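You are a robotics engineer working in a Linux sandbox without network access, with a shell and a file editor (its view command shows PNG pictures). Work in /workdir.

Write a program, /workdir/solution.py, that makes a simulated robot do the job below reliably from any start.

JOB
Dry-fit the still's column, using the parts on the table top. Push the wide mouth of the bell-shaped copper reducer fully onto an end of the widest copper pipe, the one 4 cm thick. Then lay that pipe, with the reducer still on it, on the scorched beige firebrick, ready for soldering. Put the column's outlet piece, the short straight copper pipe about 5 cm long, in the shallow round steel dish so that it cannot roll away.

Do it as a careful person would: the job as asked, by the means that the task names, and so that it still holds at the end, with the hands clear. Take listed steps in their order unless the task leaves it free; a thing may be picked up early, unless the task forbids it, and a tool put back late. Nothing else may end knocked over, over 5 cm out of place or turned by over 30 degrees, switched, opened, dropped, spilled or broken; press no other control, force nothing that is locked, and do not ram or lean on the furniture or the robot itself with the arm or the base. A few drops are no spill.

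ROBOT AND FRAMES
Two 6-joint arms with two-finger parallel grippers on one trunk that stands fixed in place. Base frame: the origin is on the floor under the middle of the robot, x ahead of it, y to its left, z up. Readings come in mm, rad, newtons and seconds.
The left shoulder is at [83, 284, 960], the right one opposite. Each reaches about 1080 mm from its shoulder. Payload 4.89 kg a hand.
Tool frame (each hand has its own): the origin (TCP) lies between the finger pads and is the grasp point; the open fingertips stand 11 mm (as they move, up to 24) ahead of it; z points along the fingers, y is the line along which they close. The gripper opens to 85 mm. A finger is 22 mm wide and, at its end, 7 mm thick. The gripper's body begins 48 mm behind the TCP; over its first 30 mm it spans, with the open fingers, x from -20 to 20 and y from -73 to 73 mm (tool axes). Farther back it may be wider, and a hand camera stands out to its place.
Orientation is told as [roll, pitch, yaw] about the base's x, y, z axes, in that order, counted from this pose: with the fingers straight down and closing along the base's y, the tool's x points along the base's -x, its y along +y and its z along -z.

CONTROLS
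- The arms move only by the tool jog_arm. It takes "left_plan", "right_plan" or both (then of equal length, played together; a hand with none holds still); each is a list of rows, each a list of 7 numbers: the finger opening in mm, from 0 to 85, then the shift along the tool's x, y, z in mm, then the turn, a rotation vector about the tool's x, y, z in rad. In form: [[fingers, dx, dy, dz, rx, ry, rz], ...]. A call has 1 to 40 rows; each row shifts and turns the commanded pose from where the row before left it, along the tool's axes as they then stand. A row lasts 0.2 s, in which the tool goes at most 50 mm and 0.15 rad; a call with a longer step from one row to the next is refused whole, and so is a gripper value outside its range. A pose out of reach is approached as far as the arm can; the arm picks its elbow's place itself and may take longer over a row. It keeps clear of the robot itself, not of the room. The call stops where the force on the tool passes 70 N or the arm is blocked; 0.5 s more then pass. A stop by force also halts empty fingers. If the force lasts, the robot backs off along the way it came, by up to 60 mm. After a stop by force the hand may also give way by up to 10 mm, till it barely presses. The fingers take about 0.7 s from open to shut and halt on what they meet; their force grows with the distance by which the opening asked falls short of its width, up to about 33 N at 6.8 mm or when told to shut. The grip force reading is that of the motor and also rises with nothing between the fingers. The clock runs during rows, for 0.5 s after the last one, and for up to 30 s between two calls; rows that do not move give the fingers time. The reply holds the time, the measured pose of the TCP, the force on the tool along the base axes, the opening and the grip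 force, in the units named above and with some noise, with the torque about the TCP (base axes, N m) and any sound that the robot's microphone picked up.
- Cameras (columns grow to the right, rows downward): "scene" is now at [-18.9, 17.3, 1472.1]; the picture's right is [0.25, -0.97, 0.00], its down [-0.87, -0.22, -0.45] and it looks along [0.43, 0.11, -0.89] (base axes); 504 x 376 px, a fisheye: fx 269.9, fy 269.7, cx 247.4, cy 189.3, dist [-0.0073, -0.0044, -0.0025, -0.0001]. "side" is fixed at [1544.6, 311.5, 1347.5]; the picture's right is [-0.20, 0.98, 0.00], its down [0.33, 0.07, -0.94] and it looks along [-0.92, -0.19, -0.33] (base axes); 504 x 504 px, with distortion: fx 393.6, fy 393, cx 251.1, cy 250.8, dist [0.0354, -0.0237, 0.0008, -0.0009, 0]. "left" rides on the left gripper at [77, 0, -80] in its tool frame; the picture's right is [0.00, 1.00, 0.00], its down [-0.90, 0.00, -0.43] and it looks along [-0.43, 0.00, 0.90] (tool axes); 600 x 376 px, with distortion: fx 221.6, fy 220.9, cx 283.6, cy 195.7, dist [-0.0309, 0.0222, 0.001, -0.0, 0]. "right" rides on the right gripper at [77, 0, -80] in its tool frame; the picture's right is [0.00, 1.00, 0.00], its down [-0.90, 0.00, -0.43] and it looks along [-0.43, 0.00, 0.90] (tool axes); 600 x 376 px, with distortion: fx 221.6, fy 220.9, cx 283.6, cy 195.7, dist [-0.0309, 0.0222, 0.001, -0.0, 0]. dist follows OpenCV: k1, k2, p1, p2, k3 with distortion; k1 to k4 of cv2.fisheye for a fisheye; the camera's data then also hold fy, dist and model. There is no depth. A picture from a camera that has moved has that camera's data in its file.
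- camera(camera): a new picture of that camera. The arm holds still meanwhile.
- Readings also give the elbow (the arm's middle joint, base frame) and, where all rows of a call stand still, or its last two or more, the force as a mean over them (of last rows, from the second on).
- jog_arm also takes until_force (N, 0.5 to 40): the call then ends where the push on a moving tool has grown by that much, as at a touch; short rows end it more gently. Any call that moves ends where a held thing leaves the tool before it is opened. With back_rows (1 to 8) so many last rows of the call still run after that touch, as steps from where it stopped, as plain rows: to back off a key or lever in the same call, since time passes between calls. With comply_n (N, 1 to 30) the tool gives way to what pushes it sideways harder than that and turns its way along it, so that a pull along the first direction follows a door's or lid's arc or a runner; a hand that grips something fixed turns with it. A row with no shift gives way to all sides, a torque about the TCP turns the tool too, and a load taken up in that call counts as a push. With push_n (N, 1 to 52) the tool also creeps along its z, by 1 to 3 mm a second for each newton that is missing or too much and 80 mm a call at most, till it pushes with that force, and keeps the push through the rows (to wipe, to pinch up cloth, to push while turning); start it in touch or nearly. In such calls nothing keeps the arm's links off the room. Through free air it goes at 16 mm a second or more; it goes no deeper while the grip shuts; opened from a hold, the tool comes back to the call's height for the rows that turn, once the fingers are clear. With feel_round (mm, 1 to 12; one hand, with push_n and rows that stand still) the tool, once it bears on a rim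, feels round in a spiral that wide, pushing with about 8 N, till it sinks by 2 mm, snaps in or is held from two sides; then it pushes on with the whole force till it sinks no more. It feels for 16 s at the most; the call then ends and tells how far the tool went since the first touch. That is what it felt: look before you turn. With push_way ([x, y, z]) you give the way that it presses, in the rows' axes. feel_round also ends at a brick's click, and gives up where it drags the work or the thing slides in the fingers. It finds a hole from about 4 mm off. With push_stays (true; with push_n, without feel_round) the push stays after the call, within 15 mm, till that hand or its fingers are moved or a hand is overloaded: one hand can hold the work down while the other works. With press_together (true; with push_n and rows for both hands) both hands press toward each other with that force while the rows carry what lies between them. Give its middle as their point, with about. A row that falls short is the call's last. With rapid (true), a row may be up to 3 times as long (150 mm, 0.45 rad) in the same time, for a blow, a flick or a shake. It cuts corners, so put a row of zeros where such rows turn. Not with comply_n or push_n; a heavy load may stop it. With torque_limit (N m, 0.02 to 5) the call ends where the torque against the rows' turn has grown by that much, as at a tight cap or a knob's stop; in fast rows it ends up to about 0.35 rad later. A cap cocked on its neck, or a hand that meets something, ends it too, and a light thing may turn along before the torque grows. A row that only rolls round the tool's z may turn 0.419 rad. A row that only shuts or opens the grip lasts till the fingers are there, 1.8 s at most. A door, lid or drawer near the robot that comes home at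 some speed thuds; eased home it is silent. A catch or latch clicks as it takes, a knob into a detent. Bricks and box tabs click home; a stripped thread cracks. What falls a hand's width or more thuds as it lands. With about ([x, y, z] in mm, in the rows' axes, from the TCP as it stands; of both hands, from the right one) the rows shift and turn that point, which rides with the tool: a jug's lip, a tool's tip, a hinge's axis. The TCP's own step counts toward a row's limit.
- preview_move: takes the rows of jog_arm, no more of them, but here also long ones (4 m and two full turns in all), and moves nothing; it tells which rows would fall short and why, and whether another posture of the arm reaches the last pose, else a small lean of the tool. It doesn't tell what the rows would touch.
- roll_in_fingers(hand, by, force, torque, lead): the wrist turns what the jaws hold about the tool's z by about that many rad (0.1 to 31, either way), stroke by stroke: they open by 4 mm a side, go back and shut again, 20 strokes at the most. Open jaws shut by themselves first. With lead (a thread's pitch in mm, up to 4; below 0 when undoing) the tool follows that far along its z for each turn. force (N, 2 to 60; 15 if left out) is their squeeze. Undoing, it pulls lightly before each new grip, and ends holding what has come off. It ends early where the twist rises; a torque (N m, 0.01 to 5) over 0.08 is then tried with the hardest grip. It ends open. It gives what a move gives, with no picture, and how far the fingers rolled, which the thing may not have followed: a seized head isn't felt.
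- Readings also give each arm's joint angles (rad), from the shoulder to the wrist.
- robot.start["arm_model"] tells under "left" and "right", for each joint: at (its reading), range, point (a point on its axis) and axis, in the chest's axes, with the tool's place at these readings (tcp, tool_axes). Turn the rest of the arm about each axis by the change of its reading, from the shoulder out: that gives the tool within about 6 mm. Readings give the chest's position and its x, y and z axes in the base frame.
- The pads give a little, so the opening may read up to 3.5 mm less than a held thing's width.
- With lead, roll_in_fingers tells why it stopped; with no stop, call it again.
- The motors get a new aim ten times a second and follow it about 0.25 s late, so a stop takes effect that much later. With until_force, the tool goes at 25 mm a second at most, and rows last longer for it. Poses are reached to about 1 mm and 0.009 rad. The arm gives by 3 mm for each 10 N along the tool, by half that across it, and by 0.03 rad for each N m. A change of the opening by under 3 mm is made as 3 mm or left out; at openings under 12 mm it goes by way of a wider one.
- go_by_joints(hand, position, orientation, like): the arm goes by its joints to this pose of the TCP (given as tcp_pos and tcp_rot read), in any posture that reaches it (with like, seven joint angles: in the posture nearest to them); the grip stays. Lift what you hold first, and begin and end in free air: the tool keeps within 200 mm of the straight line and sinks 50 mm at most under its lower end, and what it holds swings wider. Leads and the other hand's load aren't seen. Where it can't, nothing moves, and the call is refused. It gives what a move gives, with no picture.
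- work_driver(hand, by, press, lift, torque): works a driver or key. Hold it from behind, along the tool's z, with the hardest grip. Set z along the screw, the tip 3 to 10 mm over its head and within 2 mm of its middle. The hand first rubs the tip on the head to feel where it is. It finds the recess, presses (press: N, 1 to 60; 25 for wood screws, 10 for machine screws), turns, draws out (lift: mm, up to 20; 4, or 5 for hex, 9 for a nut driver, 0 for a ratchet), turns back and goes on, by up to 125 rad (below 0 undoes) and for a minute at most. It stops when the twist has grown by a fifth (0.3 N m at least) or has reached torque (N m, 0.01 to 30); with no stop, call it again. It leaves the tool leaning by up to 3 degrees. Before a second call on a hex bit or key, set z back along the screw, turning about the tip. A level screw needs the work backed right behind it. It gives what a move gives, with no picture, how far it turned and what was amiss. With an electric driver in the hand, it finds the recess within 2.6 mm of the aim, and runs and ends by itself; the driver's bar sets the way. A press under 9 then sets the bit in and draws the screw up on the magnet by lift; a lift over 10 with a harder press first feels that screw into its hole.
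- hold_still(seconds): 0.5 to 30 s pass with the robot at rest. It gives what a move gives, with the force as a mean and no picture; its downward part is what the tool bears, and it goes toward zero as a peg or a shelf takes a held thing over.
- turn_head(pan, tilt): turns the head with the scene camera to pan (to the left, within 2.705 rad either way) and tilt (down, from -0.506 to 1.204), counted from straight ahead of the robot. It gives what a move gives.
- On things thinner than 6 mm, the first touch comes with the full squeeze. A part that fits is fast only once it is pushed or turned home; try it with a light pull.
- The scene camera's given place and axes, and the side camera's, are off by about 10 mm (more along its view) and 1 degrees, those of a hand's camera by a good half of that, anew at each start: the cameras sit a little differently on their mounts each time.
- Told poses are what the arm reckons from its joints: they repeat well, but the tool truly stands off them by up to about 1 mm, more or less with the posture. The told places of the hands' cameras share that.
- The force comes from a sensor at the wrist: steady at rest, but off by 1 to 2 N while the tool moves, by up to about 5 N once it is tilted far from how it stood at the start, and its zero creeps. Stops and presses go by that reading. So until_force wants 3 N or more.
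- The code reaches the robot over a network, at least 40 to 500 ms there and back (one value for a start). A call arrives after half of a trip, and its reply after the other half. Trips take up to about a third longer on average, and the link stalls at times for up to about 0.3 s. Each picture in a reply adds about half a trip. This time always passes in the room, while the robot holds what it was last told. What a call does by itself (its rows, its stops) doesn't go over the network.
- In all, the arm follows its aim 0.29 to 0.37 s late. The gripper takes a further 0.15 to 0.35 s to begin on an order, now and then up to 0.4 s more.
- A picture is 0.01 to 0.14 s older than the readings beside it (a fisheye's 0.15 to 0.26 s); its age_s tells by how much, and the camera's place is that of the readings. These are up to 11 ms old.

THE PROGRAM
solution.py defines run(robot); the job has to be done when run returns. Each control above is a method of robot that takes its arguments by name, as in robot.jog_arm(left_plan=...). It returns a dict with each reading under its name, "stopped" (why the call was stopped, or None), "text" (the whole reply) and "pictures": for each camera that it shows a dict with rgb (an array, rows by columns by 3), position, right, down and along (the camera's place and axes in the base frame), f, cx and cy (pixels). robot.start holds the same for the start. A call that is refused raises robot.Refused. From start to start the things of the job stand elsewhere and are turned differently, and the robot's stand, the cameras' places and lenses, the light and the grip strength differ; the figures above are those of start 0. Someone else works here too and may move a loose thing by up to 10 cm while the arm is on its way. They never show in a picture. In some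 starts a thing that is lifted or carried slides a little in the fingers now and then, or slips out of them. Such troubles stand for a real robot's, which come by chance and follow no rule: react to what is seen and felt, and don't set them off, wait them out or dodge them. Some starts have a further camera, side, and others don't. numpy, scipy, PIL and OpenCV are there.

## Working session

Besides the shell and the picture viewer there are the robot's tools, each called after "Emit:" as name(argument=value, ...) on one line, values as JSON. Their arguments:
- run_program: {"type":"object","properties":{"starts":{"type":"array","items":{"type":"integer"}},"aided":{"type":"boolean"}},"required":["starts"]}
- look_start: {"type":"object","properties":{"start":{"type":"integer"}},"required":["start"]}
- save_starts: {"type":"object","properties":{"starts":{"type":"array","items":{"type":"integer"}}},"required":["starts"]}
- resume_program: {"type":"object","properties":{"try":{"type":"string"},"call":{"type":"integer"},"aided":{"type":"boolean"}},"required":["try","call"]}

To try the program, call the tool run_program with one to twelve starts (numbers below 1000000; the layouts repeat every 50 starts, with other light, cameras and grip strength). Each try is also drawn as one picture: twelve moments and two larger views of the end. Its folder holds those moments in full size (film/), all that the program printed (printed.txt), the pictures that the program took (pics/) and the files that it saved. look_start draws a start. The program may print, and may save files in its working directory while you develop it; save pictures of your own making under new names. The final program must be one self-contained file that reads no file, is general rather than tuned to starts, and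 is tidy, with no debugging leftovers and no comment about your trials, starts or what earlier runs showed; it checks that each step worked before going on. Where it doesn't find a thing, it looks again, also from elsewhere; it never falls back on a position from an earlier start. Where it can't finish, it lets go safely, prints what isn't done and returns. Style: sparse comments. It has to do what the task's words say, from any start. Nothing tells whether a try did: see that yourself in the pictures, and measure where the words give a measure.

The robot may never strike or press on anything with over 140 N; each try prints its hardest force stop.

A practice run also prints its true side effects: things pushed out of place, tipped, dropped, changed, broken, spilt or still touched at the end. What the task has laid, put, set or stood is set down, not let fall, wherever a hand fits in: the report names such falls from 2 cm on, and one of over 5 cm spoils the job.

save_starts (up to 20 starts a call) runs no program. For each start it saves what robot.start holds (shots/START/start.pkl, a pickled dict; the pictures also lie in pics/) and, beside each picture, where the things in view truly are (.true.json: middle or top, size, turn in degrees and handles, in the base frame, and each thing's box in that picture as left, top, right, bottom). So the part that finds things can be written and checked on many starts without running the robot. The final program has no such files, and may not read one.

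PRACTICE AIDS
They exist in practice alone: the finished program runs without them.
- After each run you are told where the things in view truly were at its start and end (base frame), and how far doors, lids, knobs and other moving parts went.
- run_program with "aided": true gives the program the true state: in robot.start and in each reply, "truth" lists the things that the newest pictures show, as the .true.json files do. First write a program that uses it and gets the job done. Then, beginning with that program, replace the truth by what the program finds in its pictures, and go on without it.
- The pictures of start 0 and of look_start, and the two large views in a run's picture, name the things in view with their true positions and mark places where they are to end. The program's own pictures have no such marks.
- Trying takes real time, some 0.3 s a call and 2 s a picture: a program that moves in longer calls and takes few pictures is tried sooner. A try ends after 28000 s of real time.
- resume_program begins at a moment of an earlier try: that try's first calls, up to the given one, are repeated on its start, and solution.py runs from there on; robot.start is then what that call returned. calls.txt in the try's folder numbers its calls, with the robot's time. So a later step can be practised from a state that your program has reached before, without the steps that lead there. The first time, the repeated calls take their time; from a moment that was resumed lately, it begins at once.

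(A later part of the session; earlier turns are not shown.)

Emit:
run_program(starts=[3,4,5,6,7,8,9,10], aided=true)

```text
start 3: the program ran to its end; ended at 146 s after 107 calls; force stops 0; side effects: none; picture: runs/011_start3/film.png
truly, at the start (base frame, mm): wide copper pipe middle [703.0, 37.0, 911.0], turned -94.0 degrees; firebrick top [600.0, -330.0, 922.0], turned 90.0 degrees; short copper pipe middle [864.0, 280.0, 898.0], turned -5.0 degrees; steel parts dish middle [586.0, 514.0, 912.0], turned -17.0 degrees; medium copper pipe middle [626.0, 292.0, 901.0], turned -23.0 degrees; 29 cm thin copper pipe middle [688.0, 254.0, 898.0], turned -22.0 degrees; eighth bend of the large copper sheet middle [728.0, 354.0, 890.0], turned to -0.0 degrees (shut 0.0, open 45.0); ninth bend of the large copper sheet middle [728.0, 411.0, 890.0], turned to -0.0 degrees (shut 0.0, open 45.0); seventh bend of the large copper sheet middle [728.0, 297.0, 890.0], turned to 0.0 degrees (shut 0.0, open 45.0); tenth bend of the large copper sheet middle [728.0, 468.0, 890.0], turned to -0.0 degrees (shut 0.0, open 45.0); firebrick middle [600.0, -330.0, 906.0], turned 90.0 degrees; copper tee middle [727.0, 513.0, 909.0], turned -40.0 degrees; copper tee middle [752.0, 492.0, 902.0], turned -35.0 degrees; large copper sheet middle [728.0, 241.0, 890.0], turned 90.0 degrees; eleventh bend of the large copper sheet middle [728.0, 524.0, 890.0], turned to -0.0 degrees (shut 0.0, open 45.0); first bend of the large copper sheet middle [728.0, -100.0, 890.0], turned to -0.0 degrees (shut 0.0, open 45.0)
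truly, at the end (base frame, mm): wide copper pipe middle [600.0, -325.0, 942.0], turned 0.0 degrees; firebrick top [600.0, -330.0, 922.0], turned 90.0 degrees; short copper pipe middle [587.0, 513.0, 912.0], turned -5.0 degrees; steel parts dish middle [586.0, 514.0, 912.0], turned -17.0 degrees; copper tee middle [727.0, 513.0, 909.0], turned -40.0 degrees; copper reducer coupling middle [600.0, -164.0, 942.0], turned 0.0 degrees; firebrick middle [600.0, -330.0, 906.0], turned 90.0 degrees; eleventh bend of the large copper sheet middle [728.0, 524.0, 890.0], turned to -0.0 degrees (shut 0.0, open 45.0); tenth bend of the large copper sheet middle [728.0, 468.0, 890.0], turned to -0.0 degrees (shut 0.0, open 45.0); copper tee middle [752.0, 492.0, 902.0], turned -35.0 degrees; twelfth bend of the large copper sheet middle [728.0, 581.0, 890.0], turned to -0.0 degrees (shut 0.0, open 45.0); ninth bend of the large copper sheet middle [728.0, 411.0, 890.0], turned to -0.0 degrees (shut 0.0, open 45.0); eighth bend of the large copper sheet middle [728.0, 354.0, 890.0], turned to -0.0 degrees (shut 0.0, open 45.0); flat copper ring middle [558.0, 726.0, 890.0], turned 90.0 degrees; medium copper pipe middle [626.0, 292.0, 901.0], turned -23.0 degrees; right-angle copper elbow middle [819.0, 519.0, 900.0], turned 28.0 degrees
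truly, parts that move: eighth bend of the large copper sheet turns from 0 (shut) to 45 (open) degrees: -0 at the start, -0 to -0 on the way, -0 at the end; ninth bend of the large copper sheet turns from 0 (shut) to 45 (open) degrees: -0 at the start, -0 to -0 on the way, -0 at the end; seventh bend of the large copper sheet turns from 0 (shut) to 45 (open) degrees: 0 at the start, 0 to 0 on the way, 0 at the end; tenth bend of the large copper sheet turns from 0 (shut) to 45 (open) degrees: -0 at the start, -0 to -0 on the way, -0 at the end; eleventh bend of the large copper sheet turns from 0 (shut) to 45 (open) degrees: -0 at the start, -0 to -0 on the way, -0 at the end; first bend of the large copper sheet turns from 0 (shut) to 45 (open) degrees: -0 at the start, -0 to -0 on the way, -0 at the end; second bend of the large copper sheet turns from 0 (shut) to 45 (open) degrees: -0 at the start, -0 to -0 on the way, -0 at the end; twelfth bend of the large copper sheet turns from 0 (shut) to 45 (open) degrees: -0 at the start, -0 to -0 on the way, -0 at the end
1 -0.26] gap 40.4 gf 34.1 F [0.8, 0.6, -4.9]
  push 1.4 [-0.6, 0.5, -0.4] [0.9, 0.6, -4.7]
  push 5.4 [-7.5, 3.7, 1.2] [7.1, -2.9, -5.7]
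  push 24.3 [1.8, 0.4, -1.0] [-1.8, -0.1, -3.9]
  push 30.9 [2.3, 9.7, -0.4] [-3.0, -9.5, -4.4]
F10 79.1 inhand [-17.5   0.    4.8] [ 0.98  0.   -0.21] gap 44.0 gf 34.3 F [2.3, 9.7, -0.4]
    79.1 inhand [15.5  0.5  1.5] [ 0.97  0.01 -0.25] gap 40.4 gf 33.8 F [-3.0, -9.5, -4.4]
   dist 162.0
  push 33.5 [2.3, 16.0, -0.1] [-2.9, -15.8, -5.2]
F16 82.2 inhand [-16.9   0.3   5.4] [ 0.98  0.01 -0.21] gap 44.0 gf 33.4 F [2.3, 16.0, -0.1]
    82.2 inhand [15.1 -0.3  1.6] [ 0.97  0.   -0.25] gap 40.4 gf 34.0 F [-2.9, -15.8, -5.2]
   dist 161.0
  push 35.0 [1.2, 19.6, -0.1] [-2.6, -18.9, -4.2]
F20 85.4 inhand [-17.4  -0.1   5.7] [ 0.98  0.   -0.21] gap 44.0 gf 33.5 F [1.2, 19.6, -0.1]
    85.4 inhand [16.   0.2  1.7] [ 0.97  0.   -0.25] gap 40.4 gf 33.7 F [-2.6, -18.9, -4.2]
   dist 162.0
   heard: snap 88.5
  push 36.8 [2.3, 22.0, -0.5] [-3.3, -21.5, -3.9]
F23 88.5 inhand [-17.2   0.1   5.6] [ 0.98 -0.01 -0.21] gap 44.0 gf 33.4 F [2.3, 22.0, -0.5]
    88.5 inhand [14.9  0.2  1.9] [ 0.97 -0.   -0.24] gap 40.4 gf 34.0 F [-3.3, -21.5, -3.9]
   dist 160.0
free 96.2 inhand [15.7 -0.3  1.5] [ 0.97  0.02 -0.25] gap 40.4 gf 33.7 F [0.1, 0.5, -5.4]
over 104.5 inhand [15.7 -0.4  1.6] [ 0.97  0.02 -0.25] gap 40.4 gf 33.6 F [0.7, 0.2, -5.7]
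   stopped: stopped in row 14 (right hand): the force on the tool changed by as much as was asked; the commanded pose now 
down 108.2 inhand [15.9 -0.1  2.3] [ 0.97 -0.   -0.25] gap 40.4 gf 33.7 F [0.3, 0.8, -3.0]
grip 126.5 inhand [ 0.4  0.1 19. ] [1. 0. 0.] gap 15.2 gf 33.6 F [-0.8, -0.1, 0.9]
lift 128.5 inhand [ 0.2 -0.1 18.6] [ 1.  0. -0.] gap 15.2 gf 33.9 F [-0.9, 0.2, 0.3]
over 133.3 inhand [ 0.3 -0.4 19.2] [ 1. -0.  0.] gap 15.2 gf 33.7 F [-0.4, -0.3, -0.2]
   stopped: stopped in row 3 (left hand): the force on the tool changed by as much as was asked; the commanded pose now li
down 136.5 inhand [ 1.   0.4 19.3] [ 1. -0.  0.] gap 15.2 gf 33.5 F [-0.8, -0.8, 2.0]
{'name': 'wide copper pipe', 'centre': [600.0, -325.0, 942.0], 'size': [41.0, 41.0, 309.0], 'yaw': 0.0, 'tilt': 90, 'foot_top_z': [914.0, 971.0]} {'name': 'copper reducer coupling', 'centre': [600.0, -164.0, 942.0], 'size': [44.0, 44.0, 68.0], 'yaw': 0.0, 'tilt': 90, 'foot_top_z': [920.0, 965.0]} {'name': 'short copper pipe', 'centre': [587.0, 513.0, 912.0], 'size': [15.0, 15.0, 46.0], 'yaw': -5.0, 'tilt': 90, 'foot_top_z': [905.0, 920.0]}

start 4: the program ran to its end; ended at 168 s after 107 calls; force stops 0; side effects: none; picture: runs/011_start4/film.png
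truly, at the start (base frame, mm): wide copper pipe middle [703.0, -12.0, 911.0], turned -94.0 degrees; firebrick top [600.0, -380.0, 922.0], turned 90.0 degrees; short copper pipe middle [864.0, 230.0, 898.0], turned -5.0 degrees; steel parts dish middle [581.0, 451.0, 912.0], turned -103.0 degrees; medium copper pipe middle [626.0, 242.0, 901.0], turned -23.0 degrees; 29 cm thin copper pipe middle [688.0, 204.0, 898.0], turned -22.0 degrees; eighth bend of the large copper sheet middle [727.0, 304.0, 890.0], turned to -0.0 degrees (shut 0.0, open 45.0); seventh bend of the large copper sheet middle [727.0, 248.0, 890.0], turned to 0.0 degrees (shut 0.0, open 45.0); ninth bend of the large copper sheet middle [727.0, 361.0, 890.0], turned to -0.0 degrees (shut 0.0, open 45.0); firebrick middle [600.0, -380.0, 906.0], turned 90.0 degrees; large copper sheet middle [728.0, 191.0, 890.0], turned 90.0 degrees; tenth bend of the large copper sheet middle [727.0, 418.0, 890.0], turned to -0.0 degrees (shut 0.0, open 45.0); first bend of the large copper sheet middle [728.0, -149.0, 890.0], turned to -0.0 degrees (shut 0.0, open 45.0); copper tee middle [726.0, 463.0, 909.0], turned -40.0 degrees; second bend of the large copper sheet middle [728.0, -93.0, 890.0], turned to -0.0 degrees (shut 0.0, open 45.0)
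truly, at the end (base frame, mm): wide copper pipe middle [601.0, -373.0, 942.0], turned 1.0 degrees; firebrick top [600.0, -380.0, 922.0], turned 90.0 degrees; short copper pipe middle [582.0, 452.0, 912.0], turned -5.0 degrees; steel parts dish middle [581.0, 451.0, 912.0], turned -103.0 degrees; firebrick middle [600.0, -380.0, 906.0], turned 90.0 degrees; copper tee middle [726.0, 463.0, 909.0], turned -40.0 degrees; copper reducer coupling middle [600.0, -213.0, 942.0], turned 1.0 degrees; eleventh bend of the large copper sheet middle [727.0, 475.0, 890.0], turned to 0.0 degrees (shut 0.0, open 45.0); tenth bend of the large copper sheet middle [727.0, 418.0, 890.0], turned to -0.0 degrees (shut 0.0, open 45.0); copper tee middle [752.0, 442.0, 902.0], turned -35.0 degrees; twelfth bend of the large copper sheet middle [727.0, 531.0, 890.0], turned to -0.0 degrees (shut 0.0, open 45.0); ninth bend of the large copper sheet middle [727.0, 361.0, 890.0], turned to -0.0 degrees (shut 0.0, open 45.0); medium copper pipe middle [626.0, 242.0, 901.0], turned -23.0 degrees; eighth bend of the large copper sheet middle [727.0, 304.0, 890.0], turned to -0.0 degrees (shut 0.0, open 45.0); flat copper ring middle [558.0, 676.0, 890.0], turned 90.0 degrees; right-angle copper elbow middle [819.0, 469.0, 900.0], turned 28.0 degrees
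truly, parts that move: eighth bend of the large copper sheet turns from 0 (shut) to 45 (open) degrees: -0 at the start, -0 to -0 on the way, -0 at the end; seventh bend of the large copper sheet turns from 0 (shut) to 45 (open) degrees: 0 at the start, 0 to 0 on the way, 0 at the end; ninth bend of the large copper sheet turns from 0 (shut) to 45 (open) degrees: -0 at the start, -0 to -0 on the way, -0 at the end; tenth bend of the large copper sheet turns from 0 (shut) to 45 (open) degrees: -0 at the start, -0 to -0 on the way, -0 at the end; first bend of the large copper sheet turns from 0 (shut) to 45 (open) degrees: -0 at the start, -0 to -0 on the way, -0 at the end; second bend of the large copper sheet turns from 0 (shut) to 45 (open) degrees: -0 at the start, -0 to -0 on the way, -0 at the end; eleventh bend of the large copper sheet turns from 0 (shut) to 45 (open) degrees: -0 at the start, -0 to -0 on the way, 0 at the end; twelfth bend of the large copper sheet turns from 0 (shut) to 45 (open) degrees: -0 at the start, -0 to -0 on the way, -0 at the end
.4 gf 34.8 F [0.4, -0.5, -4.3]
  push 2.6 [-0.1, 3.0, -1.9] [0.1, -4.2, -4.1]
  push 4.4 [-4.8, 4.9, -0.5] [3.5, -5.8, -4.9]
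  push 18.1 [3.4, 1.2, -0.7] [-3.5, -2.1, -4.6]
  push 29.8 [3.3, 8.3, -1.7] [-4.1, -9.2, -4.4]
F10 90.6 inhand [-17.   -0.4   3.7] [ 0.98  0.01 -0.18] gap 43.9 gf 34.7 F [3.3, 8.3, -1.7]
    90.6 inhand [14.6  0.5  2.5] [ 0.97 -0.   -0.26] gap 40.4 gf 34.7 F [-4.1, -9.2, -4.4]
   dist 162.0
  push 32.0 [3.5, 15.7, -1.6] [-3.5, -15.7, -4.5]
F16 94.1 inhand [-16.3   0.    3.1] [ 0.98  0.01 -0.18] gap 43.9 gf 34.4 F [3.5, 15.7, -1.6]
    94.1 inhand [14.5  0.8  2.8] [ 0.97 -0.   -0.25] gap 40.4 gf 35.0 F [-3.5, -15.7, -4.5]
   dist 161.0
  push 33.4 [3.3, 19.6, -1.4] [-3.2, -19.8, -4.5]
F20 97.6 inhand [-16.7   0.3   3.1] [ 0.98  0.01 -0.18] gap 43.9 gf 34.7 F [3.3, 19.6, -1.4]
    97.6 inhand [14.9 -0.1  2.5] [ 0.97 -0.   -0.25] gap 40.4 gf 34.6 F [-3.2, -19.8, -4.5]
   dist 162.0
   heard: snap 101.1
  push 35.3 [4.1, 21.6, -1.7] [-5.0, -22.2, -4.8]
F23 101.1 inhand [-16.5   0.2   3.6] [ 0.98 -0.01 -0.18] gap 43.9 gf 34.6 F [4.1, 21.6, -1.7]
    101.1 inhand [15.1 -0.2  2. ] [ 0.97 -0.01 -0.25] gap 40.4 gf 35.2 F [-5.0, -22.2, -4.8]
   dist 161.0
free 110.0 inhand [14.4 -0.1  2.1] [ 0.97 -0.01 -0.26] gap 40.4 gf 34.7 F [-0.1, -1.1, -5.4]
over 120.2 inhand [14.7  0.4  2.9] [ 0.97 -0.01 -0.26] gap 40.4 gf 35.2 F [0.3, -0.8, -5.4]
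   stopped: stopped in row 14 (right hand): the force on the tool changed by as much as was asked; the commanded pose now 
down 124.2 inhand [14.5  0.2  3. ] [ 0.97 -0.01 -0.25] gap 40.4 gf 34.6 F [-0.4, -0.7, -2.3]
grip 145.4 inhand [-0.5 -0.3 18.8] [ 1. -0. -0.] gap 15.1 gf 34.8 F [0.3, 0.3, -0.1]
lift 147.7 inhand [-0.8 -0.3 19. ] [1.   0.01 0.  ] gap 15.1 gf 34.6 F [0.2, 0.0, -0.7]
over 152.8 inhand [-0.4 -0.4 18.2] [ 1. -0. -0.] gap 15.1 gf 35.5 F [0.6, -0.9, -0.3]
   stopped: stopped in row 3 (left hand): the force on the tool changed by as much as was asked; the commanded pose now li
down 156.5 inhand [-1.1 -0.3 18.9] [ 1. -0. -0.] gap 15.1 gf 34.3 F [-0.4, 0.3, 0.2]
{'name': 'wide copper pipe', 'centre': [601.0, -373.0, 942.0], 'size': [41.0, 41.0, 309.0], 'yaw': 1.0, 'tilt': 90, 'foot_top_z': [922.0, 963.0]} {'name': 'copper reducer coupling', 'centre': [600.0, -213.0, 942.0], 'size': [44.0, 44.0, 68.0], 'yaw': 1.0, 'tilt': 90, 'foot_top_z': [920.0, 965.0]} {'name': 'short copper pipe', 'centre': [582.0, 452.0, 912.0], 'size': [15.0, 15.0, 46.0], 'yaw': -5.0, 'tilt': 90, 'foot_top_z': [905.0, 920.0]}

start 5: the program ran to its end; ended at 143 s after 113 calls; force stops 0; side effects: none; picture: runs/011_start5/film.png
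truly, at the start (base frame, mm): wide copper pipe middle [703.0, -13.0, 911.0], turned -94.0 degrees; firebrick top [600.0, -380.0, 922.0], turned 90.0 degrees; short copper pipe middle [864.0, 230.0, 898.0], turned -5.0 degrees; steel parts dish middle [585.0, 466.0, 912.0], turned -90.0 degrees; medium copper pipe middle [626.0, 242.0, 901.0], turned -23.0 degrees; 29 cm thin copper pipe middle [688.0, 204.0, 898.0], turned -22.0 degrees; seventh bend of the large copper sheet middle [728.0, 247.0, 890.0], turned to 0.0 degrees (shut 0.0, open 45.0); large copper sheet middle [728.0, 191.0, 890.0], turned 90.0 degrees; eighth bend of the large copper sheet middle [728.0, 304.0, 890.0], turned to -0.0 degrees (shut 0.0, open 45.0); sixth bend of the large copper sheet middle [728.0, 134.0, 890.0], turned to 0.0 degrees (shut 0.0, open 45.0); ninth bend of the large copper sheet middle [728.0, 361.0, 890.0], turned to -0.0 degrees (shut 0.0, open 45.0); fifth bend of the large copper sheet middle [728.0, 77.0, 890.0], turned to -0.0 degrees (shut 0.0, open 45.0); copper reducer coupling middle [774.0, 64.0, 911.0], turned -109.0 degrees; tenth bend of the large copper sheet middle [728.0, 418.0, 890.0], turned to -0.0 degrees (shut 0.0, open 45.0); fourth bend of the large copper sheet middle [728.0, 21.0, 890.0], turned to -0.0 degrees (shut 0.0, open 45.0); copper tee middle [727.0, 463.0, 909.0], turned -40.0 degrees
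truly, at the end (base frame, mm): wide copper pipe middle [600.0, -374.0, 942.0], turned 180.0 degrees; firebrick top [600.0, -380.0, 922.0], turned 90.0 degrees; short copper pipe middle [586.0, 465.0, 912.0], turned -5.0 degrees; steel parts dish middle [585.0, 466.0, 912.0], turned -90.0 degrees; copper tee middle [729.0, 461.0, 909.0], turned -39.0 degrees; firebrick middle [600.0, -380.0, 906.0], turned 90.0 degrees; copper reducer coupling middle [600.0, -214.0, 942.0], turned 0.0 degrees; eleventh bend of the large copper sheet middle [728.0, 474.0, 890.0], turned to -0.0 degrees (shut 0.0, open 45.0); tenth bend of the large copper sheet middle [728.0, 417.0, 890.0], turned to -0.0 degrees (shut 0.0, open 45.0); copper tee middle [752.0, 441.0, 902.0], turned -36.0 degrees; twelfth bend of the large copper sheet middle [728.0, 531.0, 890.0], turned to -0.0 degrees (shut 0.0, open 45.0); ninth bend of the large copper sheet middle [728.0, 361.0, 890.0], turned to -0.0 degrees (shut 0.0, open 45.0); flat copper ring middle [558.0, 676.0, 890.0], turned 90.0 degrees; eighth bend of the large copper sheet middle [728.0, 304.0, 890.0], turned to -0.0 degrees (shut 0.0, open 45.0); medium copper pipe middle [626.0, 242.0, 902.0], turned -23.0 degrees; right-angle copper elbow middle [819.0, 469.0, 900.0], turned 28.0 degrees
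truly, parts that move: seventh bend of the large copper sheet turns from 0 (shut) to 45 (open) degrees: 0 at the start, 0 to 0 on the way, 0 at the end; eighth bend of the large copper sheet turns from 0 (shut) to 45 (open) degrees: -0 at the start, -0 to -0 on the way, -0 at the end; sixth bend of the large copper sheet turns from 0 (shut) to 45 (open) degrees: 0 at the start, 0 to 0 on the way, 0 at the end; ninth bend of the large copper sheet turns from 0 (shut) to 45 (open) degrees: -0 at the start, -0 to -0 on the way, -0 at the end; fifth bend of the large copper sheet turns from 0 (shut) to 45 (open) degrees: -0 at the start, -0 to -0 on the way, -0 at the end; tenth bend of the large copper sheet turns from 0 (shut) to 45 (open) degrees: -0 at the start, -0 to -0 on the way, -0 at the end; fourth bend of the large copper sheet turns from 0 (shut) to 45 (open) degrees: -0 at the start, -0 to -0 on the way, -0 at the end; first bend of the large copper sheet turns from 0 (shut) to 45 (open) degrees: -0 at the start, -0 to -0 on the way, -0 at the end
gap 40.5 gf 37.3 F [0.5, 0.2, -4.6]
  push -0.5 [-1.0, 1.8, -0.7] [1.4, -1.3, -5.5]
  push 2.5 [-4.7, 3.5, 0.4] [4.1, -2.6, -7.1]
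  push 12.2 [1.7, 2.2, -1.0] [-0.8, 0.0, -7.5]
  push 23.7 [1.3, 1.8, -0.4] [-1.0, 0.3, -6.2]
F10 81.5 inhand [-17.3  -1.3   5.5] [ 0.98  0.   -0.22] gap 44.1 gf 37.5 F [1.3, 1.8, -0.4]
    81.5 inhand [15.5  0.4  1.8] [-0.97 -0.    0.26] gap 40.5 gf 37.4 F [-1.0, 0.3, -6.2]
   dist 165.0
  push 31.4 [1.2, 14.5, -1.4] [-1.9, -12.5, -5.0]
F16 84.5 inhand [-17.7  -0.9   6.7] [ 0.98  0.01 -0.2 ] gap 44.1 gf 37.7 F [1.2, 14.5, -1.4]
    84.5 inhand [15.   0.8  1.2] [-0.97  0.    0.24] gap 40.5 gf 37.3 F [-1.9, -12.5, -5.0]
   dist 162.0
  push 33.3 [1.5, 20.2, -1.0] [-2.6, -18.7, -5.4]
F20 87.4 inhand [-17.7  -0.9   6.4] [ 0.98  0.01 -0.21] gap 44.1 gf 37.7 F [1.5, 20.2, -1.0]
    87.4 inhand [15.2 -0.   1.1] [-0.97  0.    0.24] gap 40.5 gf 37.2 F [-2.6, -18.7, -5.4]
   dist 162.0
   heard: snap 90.3
  push 34.5 [1.9, 20.9, -0.5] [-2.7, -19.5, -6.1]
F23 90.3 inhand [-17.   -1.3   6.1] [ 0.97 -0.01 -0.22] gap 44.1 gf 37.9 F [1.9, 20.9, -0.5]
    90.3 inhand [14.8  0.7  1.2] [-0.97  0.    0.24] gap 40.5 gf 36.9 F [-2.7, -19.5, -6.1]
   dist 160.0
free 96.6 inhand [15.3  0.5  0.9] [-0.97  0.    0.26] gap 40.5 gf 37.3 F [0.1, 0.4, -4.5]
over 104.5 inhand [16.   0.4  5.6] [-0.97  0.    0.24] gap 40.5 gf 37.4 F [0.0, 0.7, -5.3]
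   stopped: stopped in row 12 (right hand): the force on the tool changed by as much as was asked; the commanded pose now 
down 107.6 inhand [16.1  0.4  6.6] [-0.96  0.    0.27] gap 40.5 gf 37.5 F [-0.2, 0.1, -3.0]
grip 124.6 inhand [-0.1 -0.5 18.2] [1. 0. 0.] gap 15.3 gf 37.6 F [-0.7, 0.5, -0.3]
lift 126.4 inhand [ 0.  -0.8 17.5] [1. 0. 0.] gap 15.3 gf 37.8 F [-0.5, 0.2, -1.3]
over 130.5 inhand [ 0.7 -0.7 17.8] [ 1.   -0.01 -0.  ] gap 15.3 gf 37.6 F [0.0, 0.3, -0.3]
   stopped: stopped in row 3 (left hand): the force on the tool changed by as much as was asked; the commanded pose now li
down 133.5 inhand [ 0.5 -0.5 18.2] [ 1.   -0.01 -0.  ] gap 15.3 gf 38.1 F [-0.6, 0.5, 0.3]
{'name': 'wide copper pipe', 'centre': [600.0, -374.0, 942.0], 'size': [41.0, 41.0, 309.0], 'yaw': 180.0, 'tilt': 90, 'foot_top_z': [914.0, 971.0]} {'name': 'copper reducer coupling', 'centre': [600.0, -214.0, 942.0], 'size': [44.0, 44.0, 68.0], 'yaw': 0.0, 'tilt': 90, 'foot_top_z': [920.0, 965.0]} {'name': 'short copper pipe', 'centre': [586.0, 465.0, 912.0], 'size': [15.0, 15.0, 46.0], 'yaw': -5.0, 'tilt': 90, 'foot_top_z': [905.0, 920.0]}

start 6: the program ran to its end; ended at 155 s after 107 calls; force stops 0; side effects: none; picture: runs/011_start6/film.png
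truly, at the start (base frame, mm): wide copper pipe middle [703.0, 37.0, 911.0], turned -94.0 degrees; firebrick top [600.0, -330.0, 922.0], turned 90.0 degrees; short copper pipe middle [864.0, 280.0, 898.0], turned -5.0 degrees; steel parts dish middle [581.0, 516.0, 912.0], turned -20.0 degrees; medium copper pipe middle [626.0, 292.0, 901.0], turned -23.0 degrees; 29 cm thin copper pipe middle [688.0, 254.0, 898.0], turned -22.0 degrees
truly, at the end (base frame, mm): wide copper pipe middle [690.0, -325.0, 911.0], turned 0.0 degrees; firebrick top [600.0, -330.0, 922.0], turned 90.0 degrees; short copper pipe middle [581.0, 517.0, 912.0], turned -5.0 degrees; steel parts dish middle [581.0, 516.0, 912.0], turned -20.0 degrees; copper tee middle [727.0, 513.0, 909.0], turned -40.0 degrees; firebrick middle [600.0, -330.0, 906.0], turned 90.0 degrees; eleventh bend of the large copper sheet middle [728.0, 524.0, 890.0], turned to -0.0 degrees (shut 0.0, open 45.0); tenth bend of the large copper sheet middle [728.0, 468.0, 890.0], turned to -0.0 degrees (shut 0.0, open 45.0); copper tee middle [752.0, 492.0, 902.0], turned -35.0 degrees; twelfth bend of the large copper sheet middle [728.0, 581.0, 890.0], turned to -0.0 degrees (shut 0.0, open 45.0); copper reducer coupling middle [690.0, -164.0, 912.0], turned 0.0 degrees; ninth bend of the large copper sheet middle [728.0, 411.0, 890.0], turned to -0.0 degrees (shut 0.0, open 45.0); flat copper ring middle [558.0, 726.0, 890.0], turned 90.0 degrees; eighth bend of the large copper sheet middle [728.0, 354.0, 890.0], turned to -0.0 degrees (shut 0.0, open 45.0); medium copper pipe middle [626.0, 292.0, 901.0], turned -23.0 degrees; right-angle copper elbow middle [819.0, 519.0, 900.0], turned 28.0 degrees
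truly, parts that move: tenth bend of the large copper sheet turns from 0 (shut) to 45 (open) degrees: -0 at the start, -0 to -0 on the way, -0 at the end; ninth bend of the large copper sheet turns from 0 (shut) to 45 (open) degrees: -0 at the start, -0 to -0 on the way, -0 at the end; first bend of the large copper sheet turns from 0 (shut) to 45 (open) degrees: -0 at the start, -0 to -0 on the way, -0 at the end; eleventh bend of the large copper sheet turns from 0 (shut) to 45 (open) degrees: -0 at the start, -0 to -0 on the way, -0 at the end; eighth bend of the large copper sheet turns from 0 (shut) to 45 (open) degrees: -0 at the start, -0 to -0 on the way, -0 at the end; second bend of the large copper sheet turns from 0 (shut) to 45 (open) degrees: -0 at the start, -0 to -0 on the way, -0 at the end; twelfth bend of the large copper sheet turns from 0 (shut) to 45 (open) degrees: -0 at the start, -0 to -0 on the way, -0 at the end; seventh bend of the large copper sheet turns from 0 (shut) to 45 (open) degrees: 0 at the start, 0 to 0 on the way, 0 at the end
5, -6.8]
  push 13.3 [3.7, 0.2, 0.0] [-3.3, 0.3, -5.6]
  push 29.2 [3.3, 7.3, 0.6] [-2.9, -6.9, -5.8]
F10 82.9 inhand [-16.8   0.6   3.7] [ 0.98  0.   -0.17] gap 44.0 gf 34.2 F [3.3, 7.3, 0.6]
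    82.9 inhand [17.6 -0.7  7.5] [ 0.98  0.01 -0.18] gap 40.3 gf 35.2 F [-2.9, -6.9, -5.8]
   dist 161.4
  push 32.0 [3.1, 14.8, 1.1] [-3.2, -14.9, -7.3]
F16 86.2 inhand [-17.5   0.1   3.6] [ 0.98  0.   -0.17] gap 44.0 gf 34.3 F [3.1, 14.8, 1.1]
    86.2 inhand [17.5 -0.4  7.3] [ 0.98  0.01 -0.18] gap 40.3 gf 35.2 F [-3.2, -14.9, -7.3]
   dist 162.3
  push 33.5 [4.0, 19.0, 1.2] [-3.6, -18.9, -7.1]
F20 89.5 inhand [-17.1   0.7   3.4] [ 0.98 -0.01 -0.18] gap 44.0 gf 34.8 F [4.0, 19.0, 1.2]
    89.5 inhand [17.2 -0.7  7.4] [ 0.98  0.01 -0.18] gap 40.3 gf 34.4 F [-3.6, -18.9, -7.1]
   dist 161.3
   heard: snap 92.7
  push 35.8 [3.6, 22.0, 0.3] [-3.4, -21.8, -5.1]
F23 92.7 inhand [-17.4   0.8   3.5] [ 0.98  0.01 -0.18] gap 44.0 gf 34.3 F [3.6, 22.0, 0.3]
    92.7 inhand [17.2 -0.1  7.7] [ 0.98  0.01 -0.17] gap 40.7 gf 34.7 F [-3.4, -21.8, -5.1]
   dist 160.3
free 100.6 inhand [17.3 -0.6  7.8] [ 0.98  0.   -0.19] gap 40.7 gf 35.3 F [-0.3, 0.2, -5.1]
   stopped: stopped in row 7 (right hand): the held thing left the tool; the commanded pose is now the measured one
   heard: thud 107.3
over 109.5 inhand [ 30.3 -89.3  53.3] [ 0.97  0.   -0.26] gap 0.0 gf 26.1 F [-0.5, 0.2, 0.2]
   stopped: stopped in row 15 (right hand): the force on the tool changed by as much as was asked; the commanded pose now 
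down 113.6 inhand [ 24.6 -89.9  31.1] [ 0.97  0.   -0.26] gap 0.0 gf 25.3 F [-0.2, 0.5, 0.2]
grip 133.4 inhand [ 0.1  0.6 18.6] [ 1.  0. -0.] gap 15.2 gf 35.0 F [0.0, -0.2, 0.0]
lift 135.5 inhand [-0.   0.2 18.4] [ 1. -0. -0.] gap 15.2 gf 35.1 F [0.1, -0.5, -0.6]
over 140.2 inhand [ 0.   0.6 16.6] [1. 0. 0.] gap 15.2 gf 35.5 F [0.3, -0.3, -0.2]
   stopped: stopped in row 4 (left hand): the force on the tool changed by as much as was asked; the commanded pose now li
down 144.0 inhand [-0.1  0.2 16.2] [1. 0. 0.] gap 15.2 gf 35.1 F [0.2, -0.1, 1.4]
{'name': 'wide copper pipe', 'centre': [690.0, -325.0, 911.0], 'size': [41.0, 41.0, 309.0], 'yaw': 0.0, 'tilt': 90, 'foot_top_z': [890.0, 933.0]} {'name': 'copper reducer coupling', 'centre': [690.0, -164.0, 912.0], 'size': [44.0, 44.0, 68.0], 'yaw': 0.0, 'tilt': 90, 'foot_top_z': [890.0, 935.0]} {'name': 'short copper pipe', 'centre': [581.0, 517.0, 912.0], 'size': [15.0, 15.0, 46.0], 'yaw': -5.0, 'tilt': 90, 'foot_top_z': [905.0, 920.0]}

start 7: the program ran to its end; ended at 169 s after 116 calls; force stops 0; side effects: none; picture: runs/011_start7/film.png
truly, at the start (base frame, mm): wide copper pipe middle [703.0, 37.0, 911.0], turned -94.0 degrees; firebrick top [600.0, -330.0, 922.0], turned 90.0 degrees; short copper pipe middle [864.0, 280.0, 898.0], turned -5.0 degrees; steel parts dish middle [564.0, 513.0, 912.0], turned -84.0 degrees; medium copper pipe middle [626.0, 292.0, 901.0], turned -23.0 degrees; 29 cm thin copper pipe middle [688.0, 254.0, 898.0], turned -22.0 degrees; seventh bend of the large copper sheet middle [728.0, 297.0, 890.0], turned to 0.0 degrees (shut 0.0, open 45.0); eighth bend of the large copper sheet middle [728.0, 354.0, 890.0], turned to -0.0 degrees (shut 0.0, open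 45.0); large copper sheet middle [728.0, 241.0, 890.0], turned 90.0 degrees; firebrick middle [600.0, -330.0, 906.0], turned 90.0 degrees; first bend of the large copper sheet middle [728.0, -100.0, 890.0], turned to -0.0 degrees (shut 0.0, open 45.0); second bend of the large copper sheet middle [728.0, -43.0, 890.0], turned to -0.0 degrees (shut 0.0, open 45.0); ninth bend of the large copper sheet middle [728.0, 411.0, 890.0], turned to -0.0 degrees (shut 0.0, open 45.0); sixth bend of the large copper sheet middle [728.0, 184.0, 890.0], turned to 0.0 degrees (shut 0.0, open 45.0); third bend of the large copper sheet middle [728.0, 14.0, 890.0], turned to 0.0 degrees (shut 0.0, open 45.0); tenth bend of the large copper sheet middle [728.0, 468.0, 890.0], turned to -0.0 degrees (shut 0.0, open 45.0)
truly, at the end (base frame, mm): wide copper pipe middle [602.0, -325.0, 942.0], turned -180.0 degrees; firebrick top [600.0, -330.0, 922.0], turned 90.0 degrees; short copper pipe middle [564.0, 512.0, 912.0], turned -5.0 degrees; steel parts dish middle [564.0, 512.0, 912.0], turned -84.0 degrees; firebrick middle [600.0, -330.0, 906.0], turned 90.0 degrees; copper reducer coupling middle [602.0, -165.0, 942.0], turned 0.0 degrees; copper tee middle [729.0, 510.0, 909.0], turned -39.0 degrees; eleventh bend of the large copper sheet middle [727.0, 524.0, 890.0], turned to -0.0 degrees (shut 0.0, open 45.0); tenth bend of the large copper sheet middle [727.0, 467.0, 890.0], turned to -0.0 degrees (shut 0.0, open 45.0); copper tee middle [752.0, 491.0, 902.0], turned -35.0 degrees; twelfth bend of the large copper sheet middle [727.0, 580.0, 890.0], turned to -0.0 degrees (shut 0.0, open 45.0); ninth bend of the large copper sheet middle [727.0, 410.0, 890.0], turned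 to 0.0 degrees (shut 0.0, open 45.0); flat copper ring middle [558.0, 726.0, 890.0], turned 90.0 degrees; medium copper pipe middle [626.0, 291.0, 902.0], turned -23.0 degrees; eighth bend of the large copper sheet middle [727.0, 353.0, 890.0], turned to -0.0 degrees (shut 0.0, open 45.0); right-angle copper elbow middle [819.0, 519.0, 900.0], turned 28.0 degrees
truly, parts that move: seventh bend of the large copper sheet turns from 0 (shut) to 45 (open) degrees: 0 at the start, 0 to 0 on the way, 0 at the end; eighth bend of the large copper sheet turns from 0 (shut) to 45 (open) degrees: -0 at the start, -0 to -0 on the way, -0 at the end; first bend of the large copper sheet turns from 0 (shut) to 45 (open) degrees: -0 at the start, -0 to -0 on the way, -0 at the end; second bend of the large copper sheet turns from 0 (shut) to 45 (open) degrees: -0 at the start, -0 to -0 on the way, -0 at the end; ninth bend of the large copper sheet turns from 0 (shut) to 45 (open) degrees: -0 at the start, -0 to -0 on the way, 0 at the end; sixth bend of the large copper sheet turns from 0 (shut) to 45 (open) degrees: 0 at the start, 0 to 0 on the way, 0 at the end; third bend of the large copper sheet turns from 0 (shut) to 45 (open) degrees: 0 at the start, 0 to 0 on the way, -0 at the end; tenth bend of the large copper sheet turns from 0 (shut) to 45 (open) degrees: -0 at the start, -0 to -0 on the way, -0 at the end
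 37.9 F [0.7, -0.1, -5.4]
  push 2.0 [-0.1, 2.6, -1.5] [1.0, -2.4, -5.0]
  push 3.1 [-4.0, 3.3, -0.7] [4.2, -3.7, -5.3]
  push 12.0 [2.1, 0.8, -0.9] [-1.6, -1.0, -5.4]
  push 28.5 [2.8, 6.6, -1.6] [-2.3, -6.4, -4.9]
F10 94.9 inhand [-16.5   0.1   3. ] [ 0.99  0.   -0.17] gap 43.9 gf 39.0 F [2.8, 6.6, -1.6]
    94.9 inhand [17.1 -0.3  1.9] [-0.97 -0.    0.26] gap 40.7 gf 38.7 F [-2.3, -6.4, -4.9]
   dist 162.0
  push 31.8 [2.6, 15.3, -1.1] [-2.0, -15.7, -5.1]
F16 98.3 inhand [-16.9  -0.3   2.8] [ 0.98  0.   -0.17] gap 43.9 gf 39.0 F [2.6, 15.3, -1.1]
    98.3 inhand [16.6  0.2  2.3] [-0.97 -0.    0.25] gap 40.7 gf 38.5 F [-2.0, -15.7, -5.1]
   dist 162.0
  push 33.5 [2.2, 19.8, -0.7] [-2.2, -20.2, -5.4]
F20 101.8 inhand [-16.5  -0.    3.2] [ 0.98  0.   -0.17] gap 43.9 gf 38.7 F [2.2, 19.8, -0.7]
    101.8 inhand [17.   0.3  2. ] [-0.97 -0.    0.25] gap 40.7 gf 38.4 F [-2.2, -20.2, -5.4]
   dist 162.0
   heard: snap 105.2
  push 35.0 [3.0, 21.9, -1.2] [-2.2, -21.7, -4.9]
F23 105.2 inhand [-15.9  -0.3   3.7] [ 0.98  0.   -0.17] gap 43.9 gf 38.2 F [3.0, 21.9, -1.2]
    105.2 inhand [16.6  0.3  2.3] [-0.97 -0.    0.25] gap 40.7 gf 38.4 F [-2.2, -21.7, -4.9]
   dist 160.0
free 113.2 inhand [17.  -0.3  2. ] [-0.96  0.    0.28] gap 40.7 gf 38.6 F [0.8, -0.3, -6.1]
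over 122.1 inhand [16.8 -0.4  1.4] [-0.96  0.    0.28] gap 40.7 gf 38.3 F [0.8, -0.4, -6.0]
   stopped: stopped in row 14 (right hand): the force on the tool changed by as much as was asked; the commanded pose now 
down 126.1 inhand [16.6 -0.2  1.5] [-0.97  0.    0.26] gap 40.7 gf 38.9 F [0.5, -0.6, -3.1]
grip 147.2 inhand [ 0.1  0.2 19.4] [ 1.   -0.01 -0.01] gap 15.2 gf 38.9 F [-0.2, -0.2, 0.8]
lift 149.5 inhand [-0.3  0.4 19. ] [1. 0. 0.] gap 15.2 gf 38.9 F [0.0, -0.1, -0.5]
over 154.8 inhand [ 0.2 -0.4 19. ] [ 1.  0. -0.] gap 15.2 gf 38.0 F [0.5, -0.8, 0.1]
   stopped: stopped in row 2 (left hand): the force on the tool changed by as much as was asked; the commanded pose now li
down 158.4 inhand [-0.4  0.3 19.5] [ 1.  0. -0.] gap 15.2 gf 38.8 F [-0.3, -0.9, 1.3]
{'name': 'wide copper pipe', 'centre': [602.0, -325.0, 942.0], 'size': [41.0, 41.0, 309.0], 'yaw': -180.0, 'tilt': 90, 'foot_top_z': [917.0, 968.0]} {'name': 'copper reducer coupling', 'centre': [602.0, -165.0, 942.0], 'size': [44.0, 44.0, 68.0], 'yaw': 0.0, 'tilt': 90, 'foot_top_z': [918.0, 967.0]} {'name': 'short copper pipe', 'centre': [564.0, 512.0, 912.0], 'size': [15.0, 15.0, 46.0], 'yaw': -5.0, 'tilt': 90, 'foot_top_z': [905.0, 920.0]}

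start 8: the program ran to its end; ended at 171 s after 107 calls; force stops 0; side effects: none; picture: runs/011_start8/film.png
truly, at the start (base frame, mm): wide copper pipe middle [703.0, -12.0, 911.0], turned -94.0 degrees; firebrick top [600.0, -380.0, 922.0], turned 90.0 degrees; short copper pipe middle [864.0, 230.0, 898.0], turned -5.0 degrees; steel parts dish middle [586.0, 489.0, 912.0], turned 0.0 degrees; medium copper pipe middle [626.0, 242.0, 901.0], turned -23.0 degrees; 29 cm thin copper pipe middle [688.0, 204.0, 898.0], turned -22.0 degrees; seventh bend of the large copper sheet middle [727.0, 248.0, 890.0], turned to 0.0 degrees (shut 0.0, open 45.0); eighth bend of the large copper sheet middle [727.0, 304.0, 890.0], turned to -0.0 degrees (shut 0.0, open 45.0); large copper sheet middle [728.0, 191.0, 890.0], turned 90.0 degrees; ninth bend of the large copper sheet middle [727.0, 361.0, 890.0], turned to -0.0 degrees (shut 0.0, open 45.0); sixth bend of the large copper sheet middle [728.0, 134.0, 890.0], turned to 0.0 degrees (shut 0.0, open 45.0); firebrick middle [600.0, -380.0, 906.0], turned 90.0 degrees; tenth bend of the large copper sheet middle [727.0, 418.0, 890.0], turned to -0.0 degrees (shut 0.0, open 45.0); copper tee middle [726.0, 463.0, 909.0], turned -40.0 degrees
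truly, at the end (base frame, mm): wide copper pipe middle [600.0, -376.0, 942.0], turned 0.0 degrees; firebrick top [600.0, -380.0, 922.0], turned 90.0 degrees; short copper pipe middle [586.0, 489.0, 912.0], turned -5.0 degrees; steel parts dish middle [586.0, 489.0, 912.0], turned 0.0 degrees; copper tee middle [729.0, 461.0, 909.0], turned -39.0 degrees; copper reducer coupling middle [600.0, -215.0, 942.0], turned 0.0 degrees; firebrick middle [600.0, -380.0, 906.0], turned 90.0 degrees; eleventh bend of the large copper sheet middle [727.0, 475.0, 890.0], turned to 0.0 degrees (shut 0.0, open 45.0); twelfth bend of the large copper sheet middle [727.0, 531.0, 890.0], turned to -0.0 degrees (shut 0.0, open 45.0); copper tee middle [752.0, 442.0, 902.0], turned -35.0 degrees; tenth bend of the large copper sheet middle [727.0, 418.0, 890.0], turned to -0.0 degrees (shut 0.0, open 45.0); flat copper ring middle [558.0, 676.0, 890.0], turned 90.0 degrees; ninth bend of the large copper sheet middle [727.0, 361.0, 890.0], turned to -0.0 degrees (shut 0.0, open 45.0); right-angle copper elbow middle [819.0, 469.0, 900.0], turned 28.0 degrees; eighth bend of the large copper sheet middle [727.0, 304.0, 890.0], turned to -0.0 degrees (shut 0.0, open 45.0); medium copper pipe middle [626.0, 242.0, 902.0], turned -23.0 degrees
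truly, parts that move: seventh bend of the large copper sheet turns from 0 (shut) to 45 (open) degrees: 0 at the start, 0 to 0 on the way, 0 at the end; eighth bend of the large copper sheet turns from 0 (shut) to 45 (open) degrees: -0 at the start, -0 to -0 on the way, -0 at the end; ninth bend of the large copper sheet turns from 0 (shut) to 45 (open) degrees: -0 at the start, -0 to -0 on the way, -0 at the end; sixth bend of the large copper sheet turns from 0 (shut) to 45 (open) degrees: 0 at the start, 0 to 0 on the way, 0 at the end; tenth bend of the large copper sheet turns from 0 (shut) to 45 (open) degrees: -0 at the start, -0 to -0 on the way, -0 at the end; first bend of the large copper sheet turns from 0 (shut) to 45 (open) degrees: -0 at the start, -0 to -0 on the way, -0 at the end; eleventh bend of the large copper sheet turns from 0 (shut) to 45 (open) degrees: -0 at the start, -0 to -0 on the way, 0 at the end; second bend of the large copper sheet turns from 0 (shut) to 45 (open) degrees: -0 at the start, -0 to -0 on the way, -0 at the end
 35.8 F [-0.8, 0.6, -4.5]
  push 0.4 [-0.8, 0.3, -0.3] [-0.8, 0.6, -4.4]
  push 3.6 [-4.2, 3.7, 1.1] [1.8, -3.1, -6.0]
  push 12.2 [2.7, 1.5, -0.7] [-4.9, -0.4, -4.5]
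  push 24.1 [3.0, 1.7, -0.6] [-4.7, -0.9, -4.3]
F10 91.5 inhand [-16.5   0.3   3.1] [ 0.99 -0.   -0.17] gap 44.0 gf 35.3 F [3.0, 1.7, -0.6]
    91.5 inhand [16.9 -0.6  2.6] [ 0.97  0.01 -0.25] gap 40.5 gf 36.0 F [-4.7, -0.9, -4.3]
   dist 164.0
  push 31.5 [2.6, 14.6, -0.4] [-4.1, -13.3, -4.9]
F16 95.2 inhand [-16.9  -0.    3. ] [ 0.99  0.   -0.17] gap 44.0 gf 36.4 F [2.6, 14.6, -0.4]
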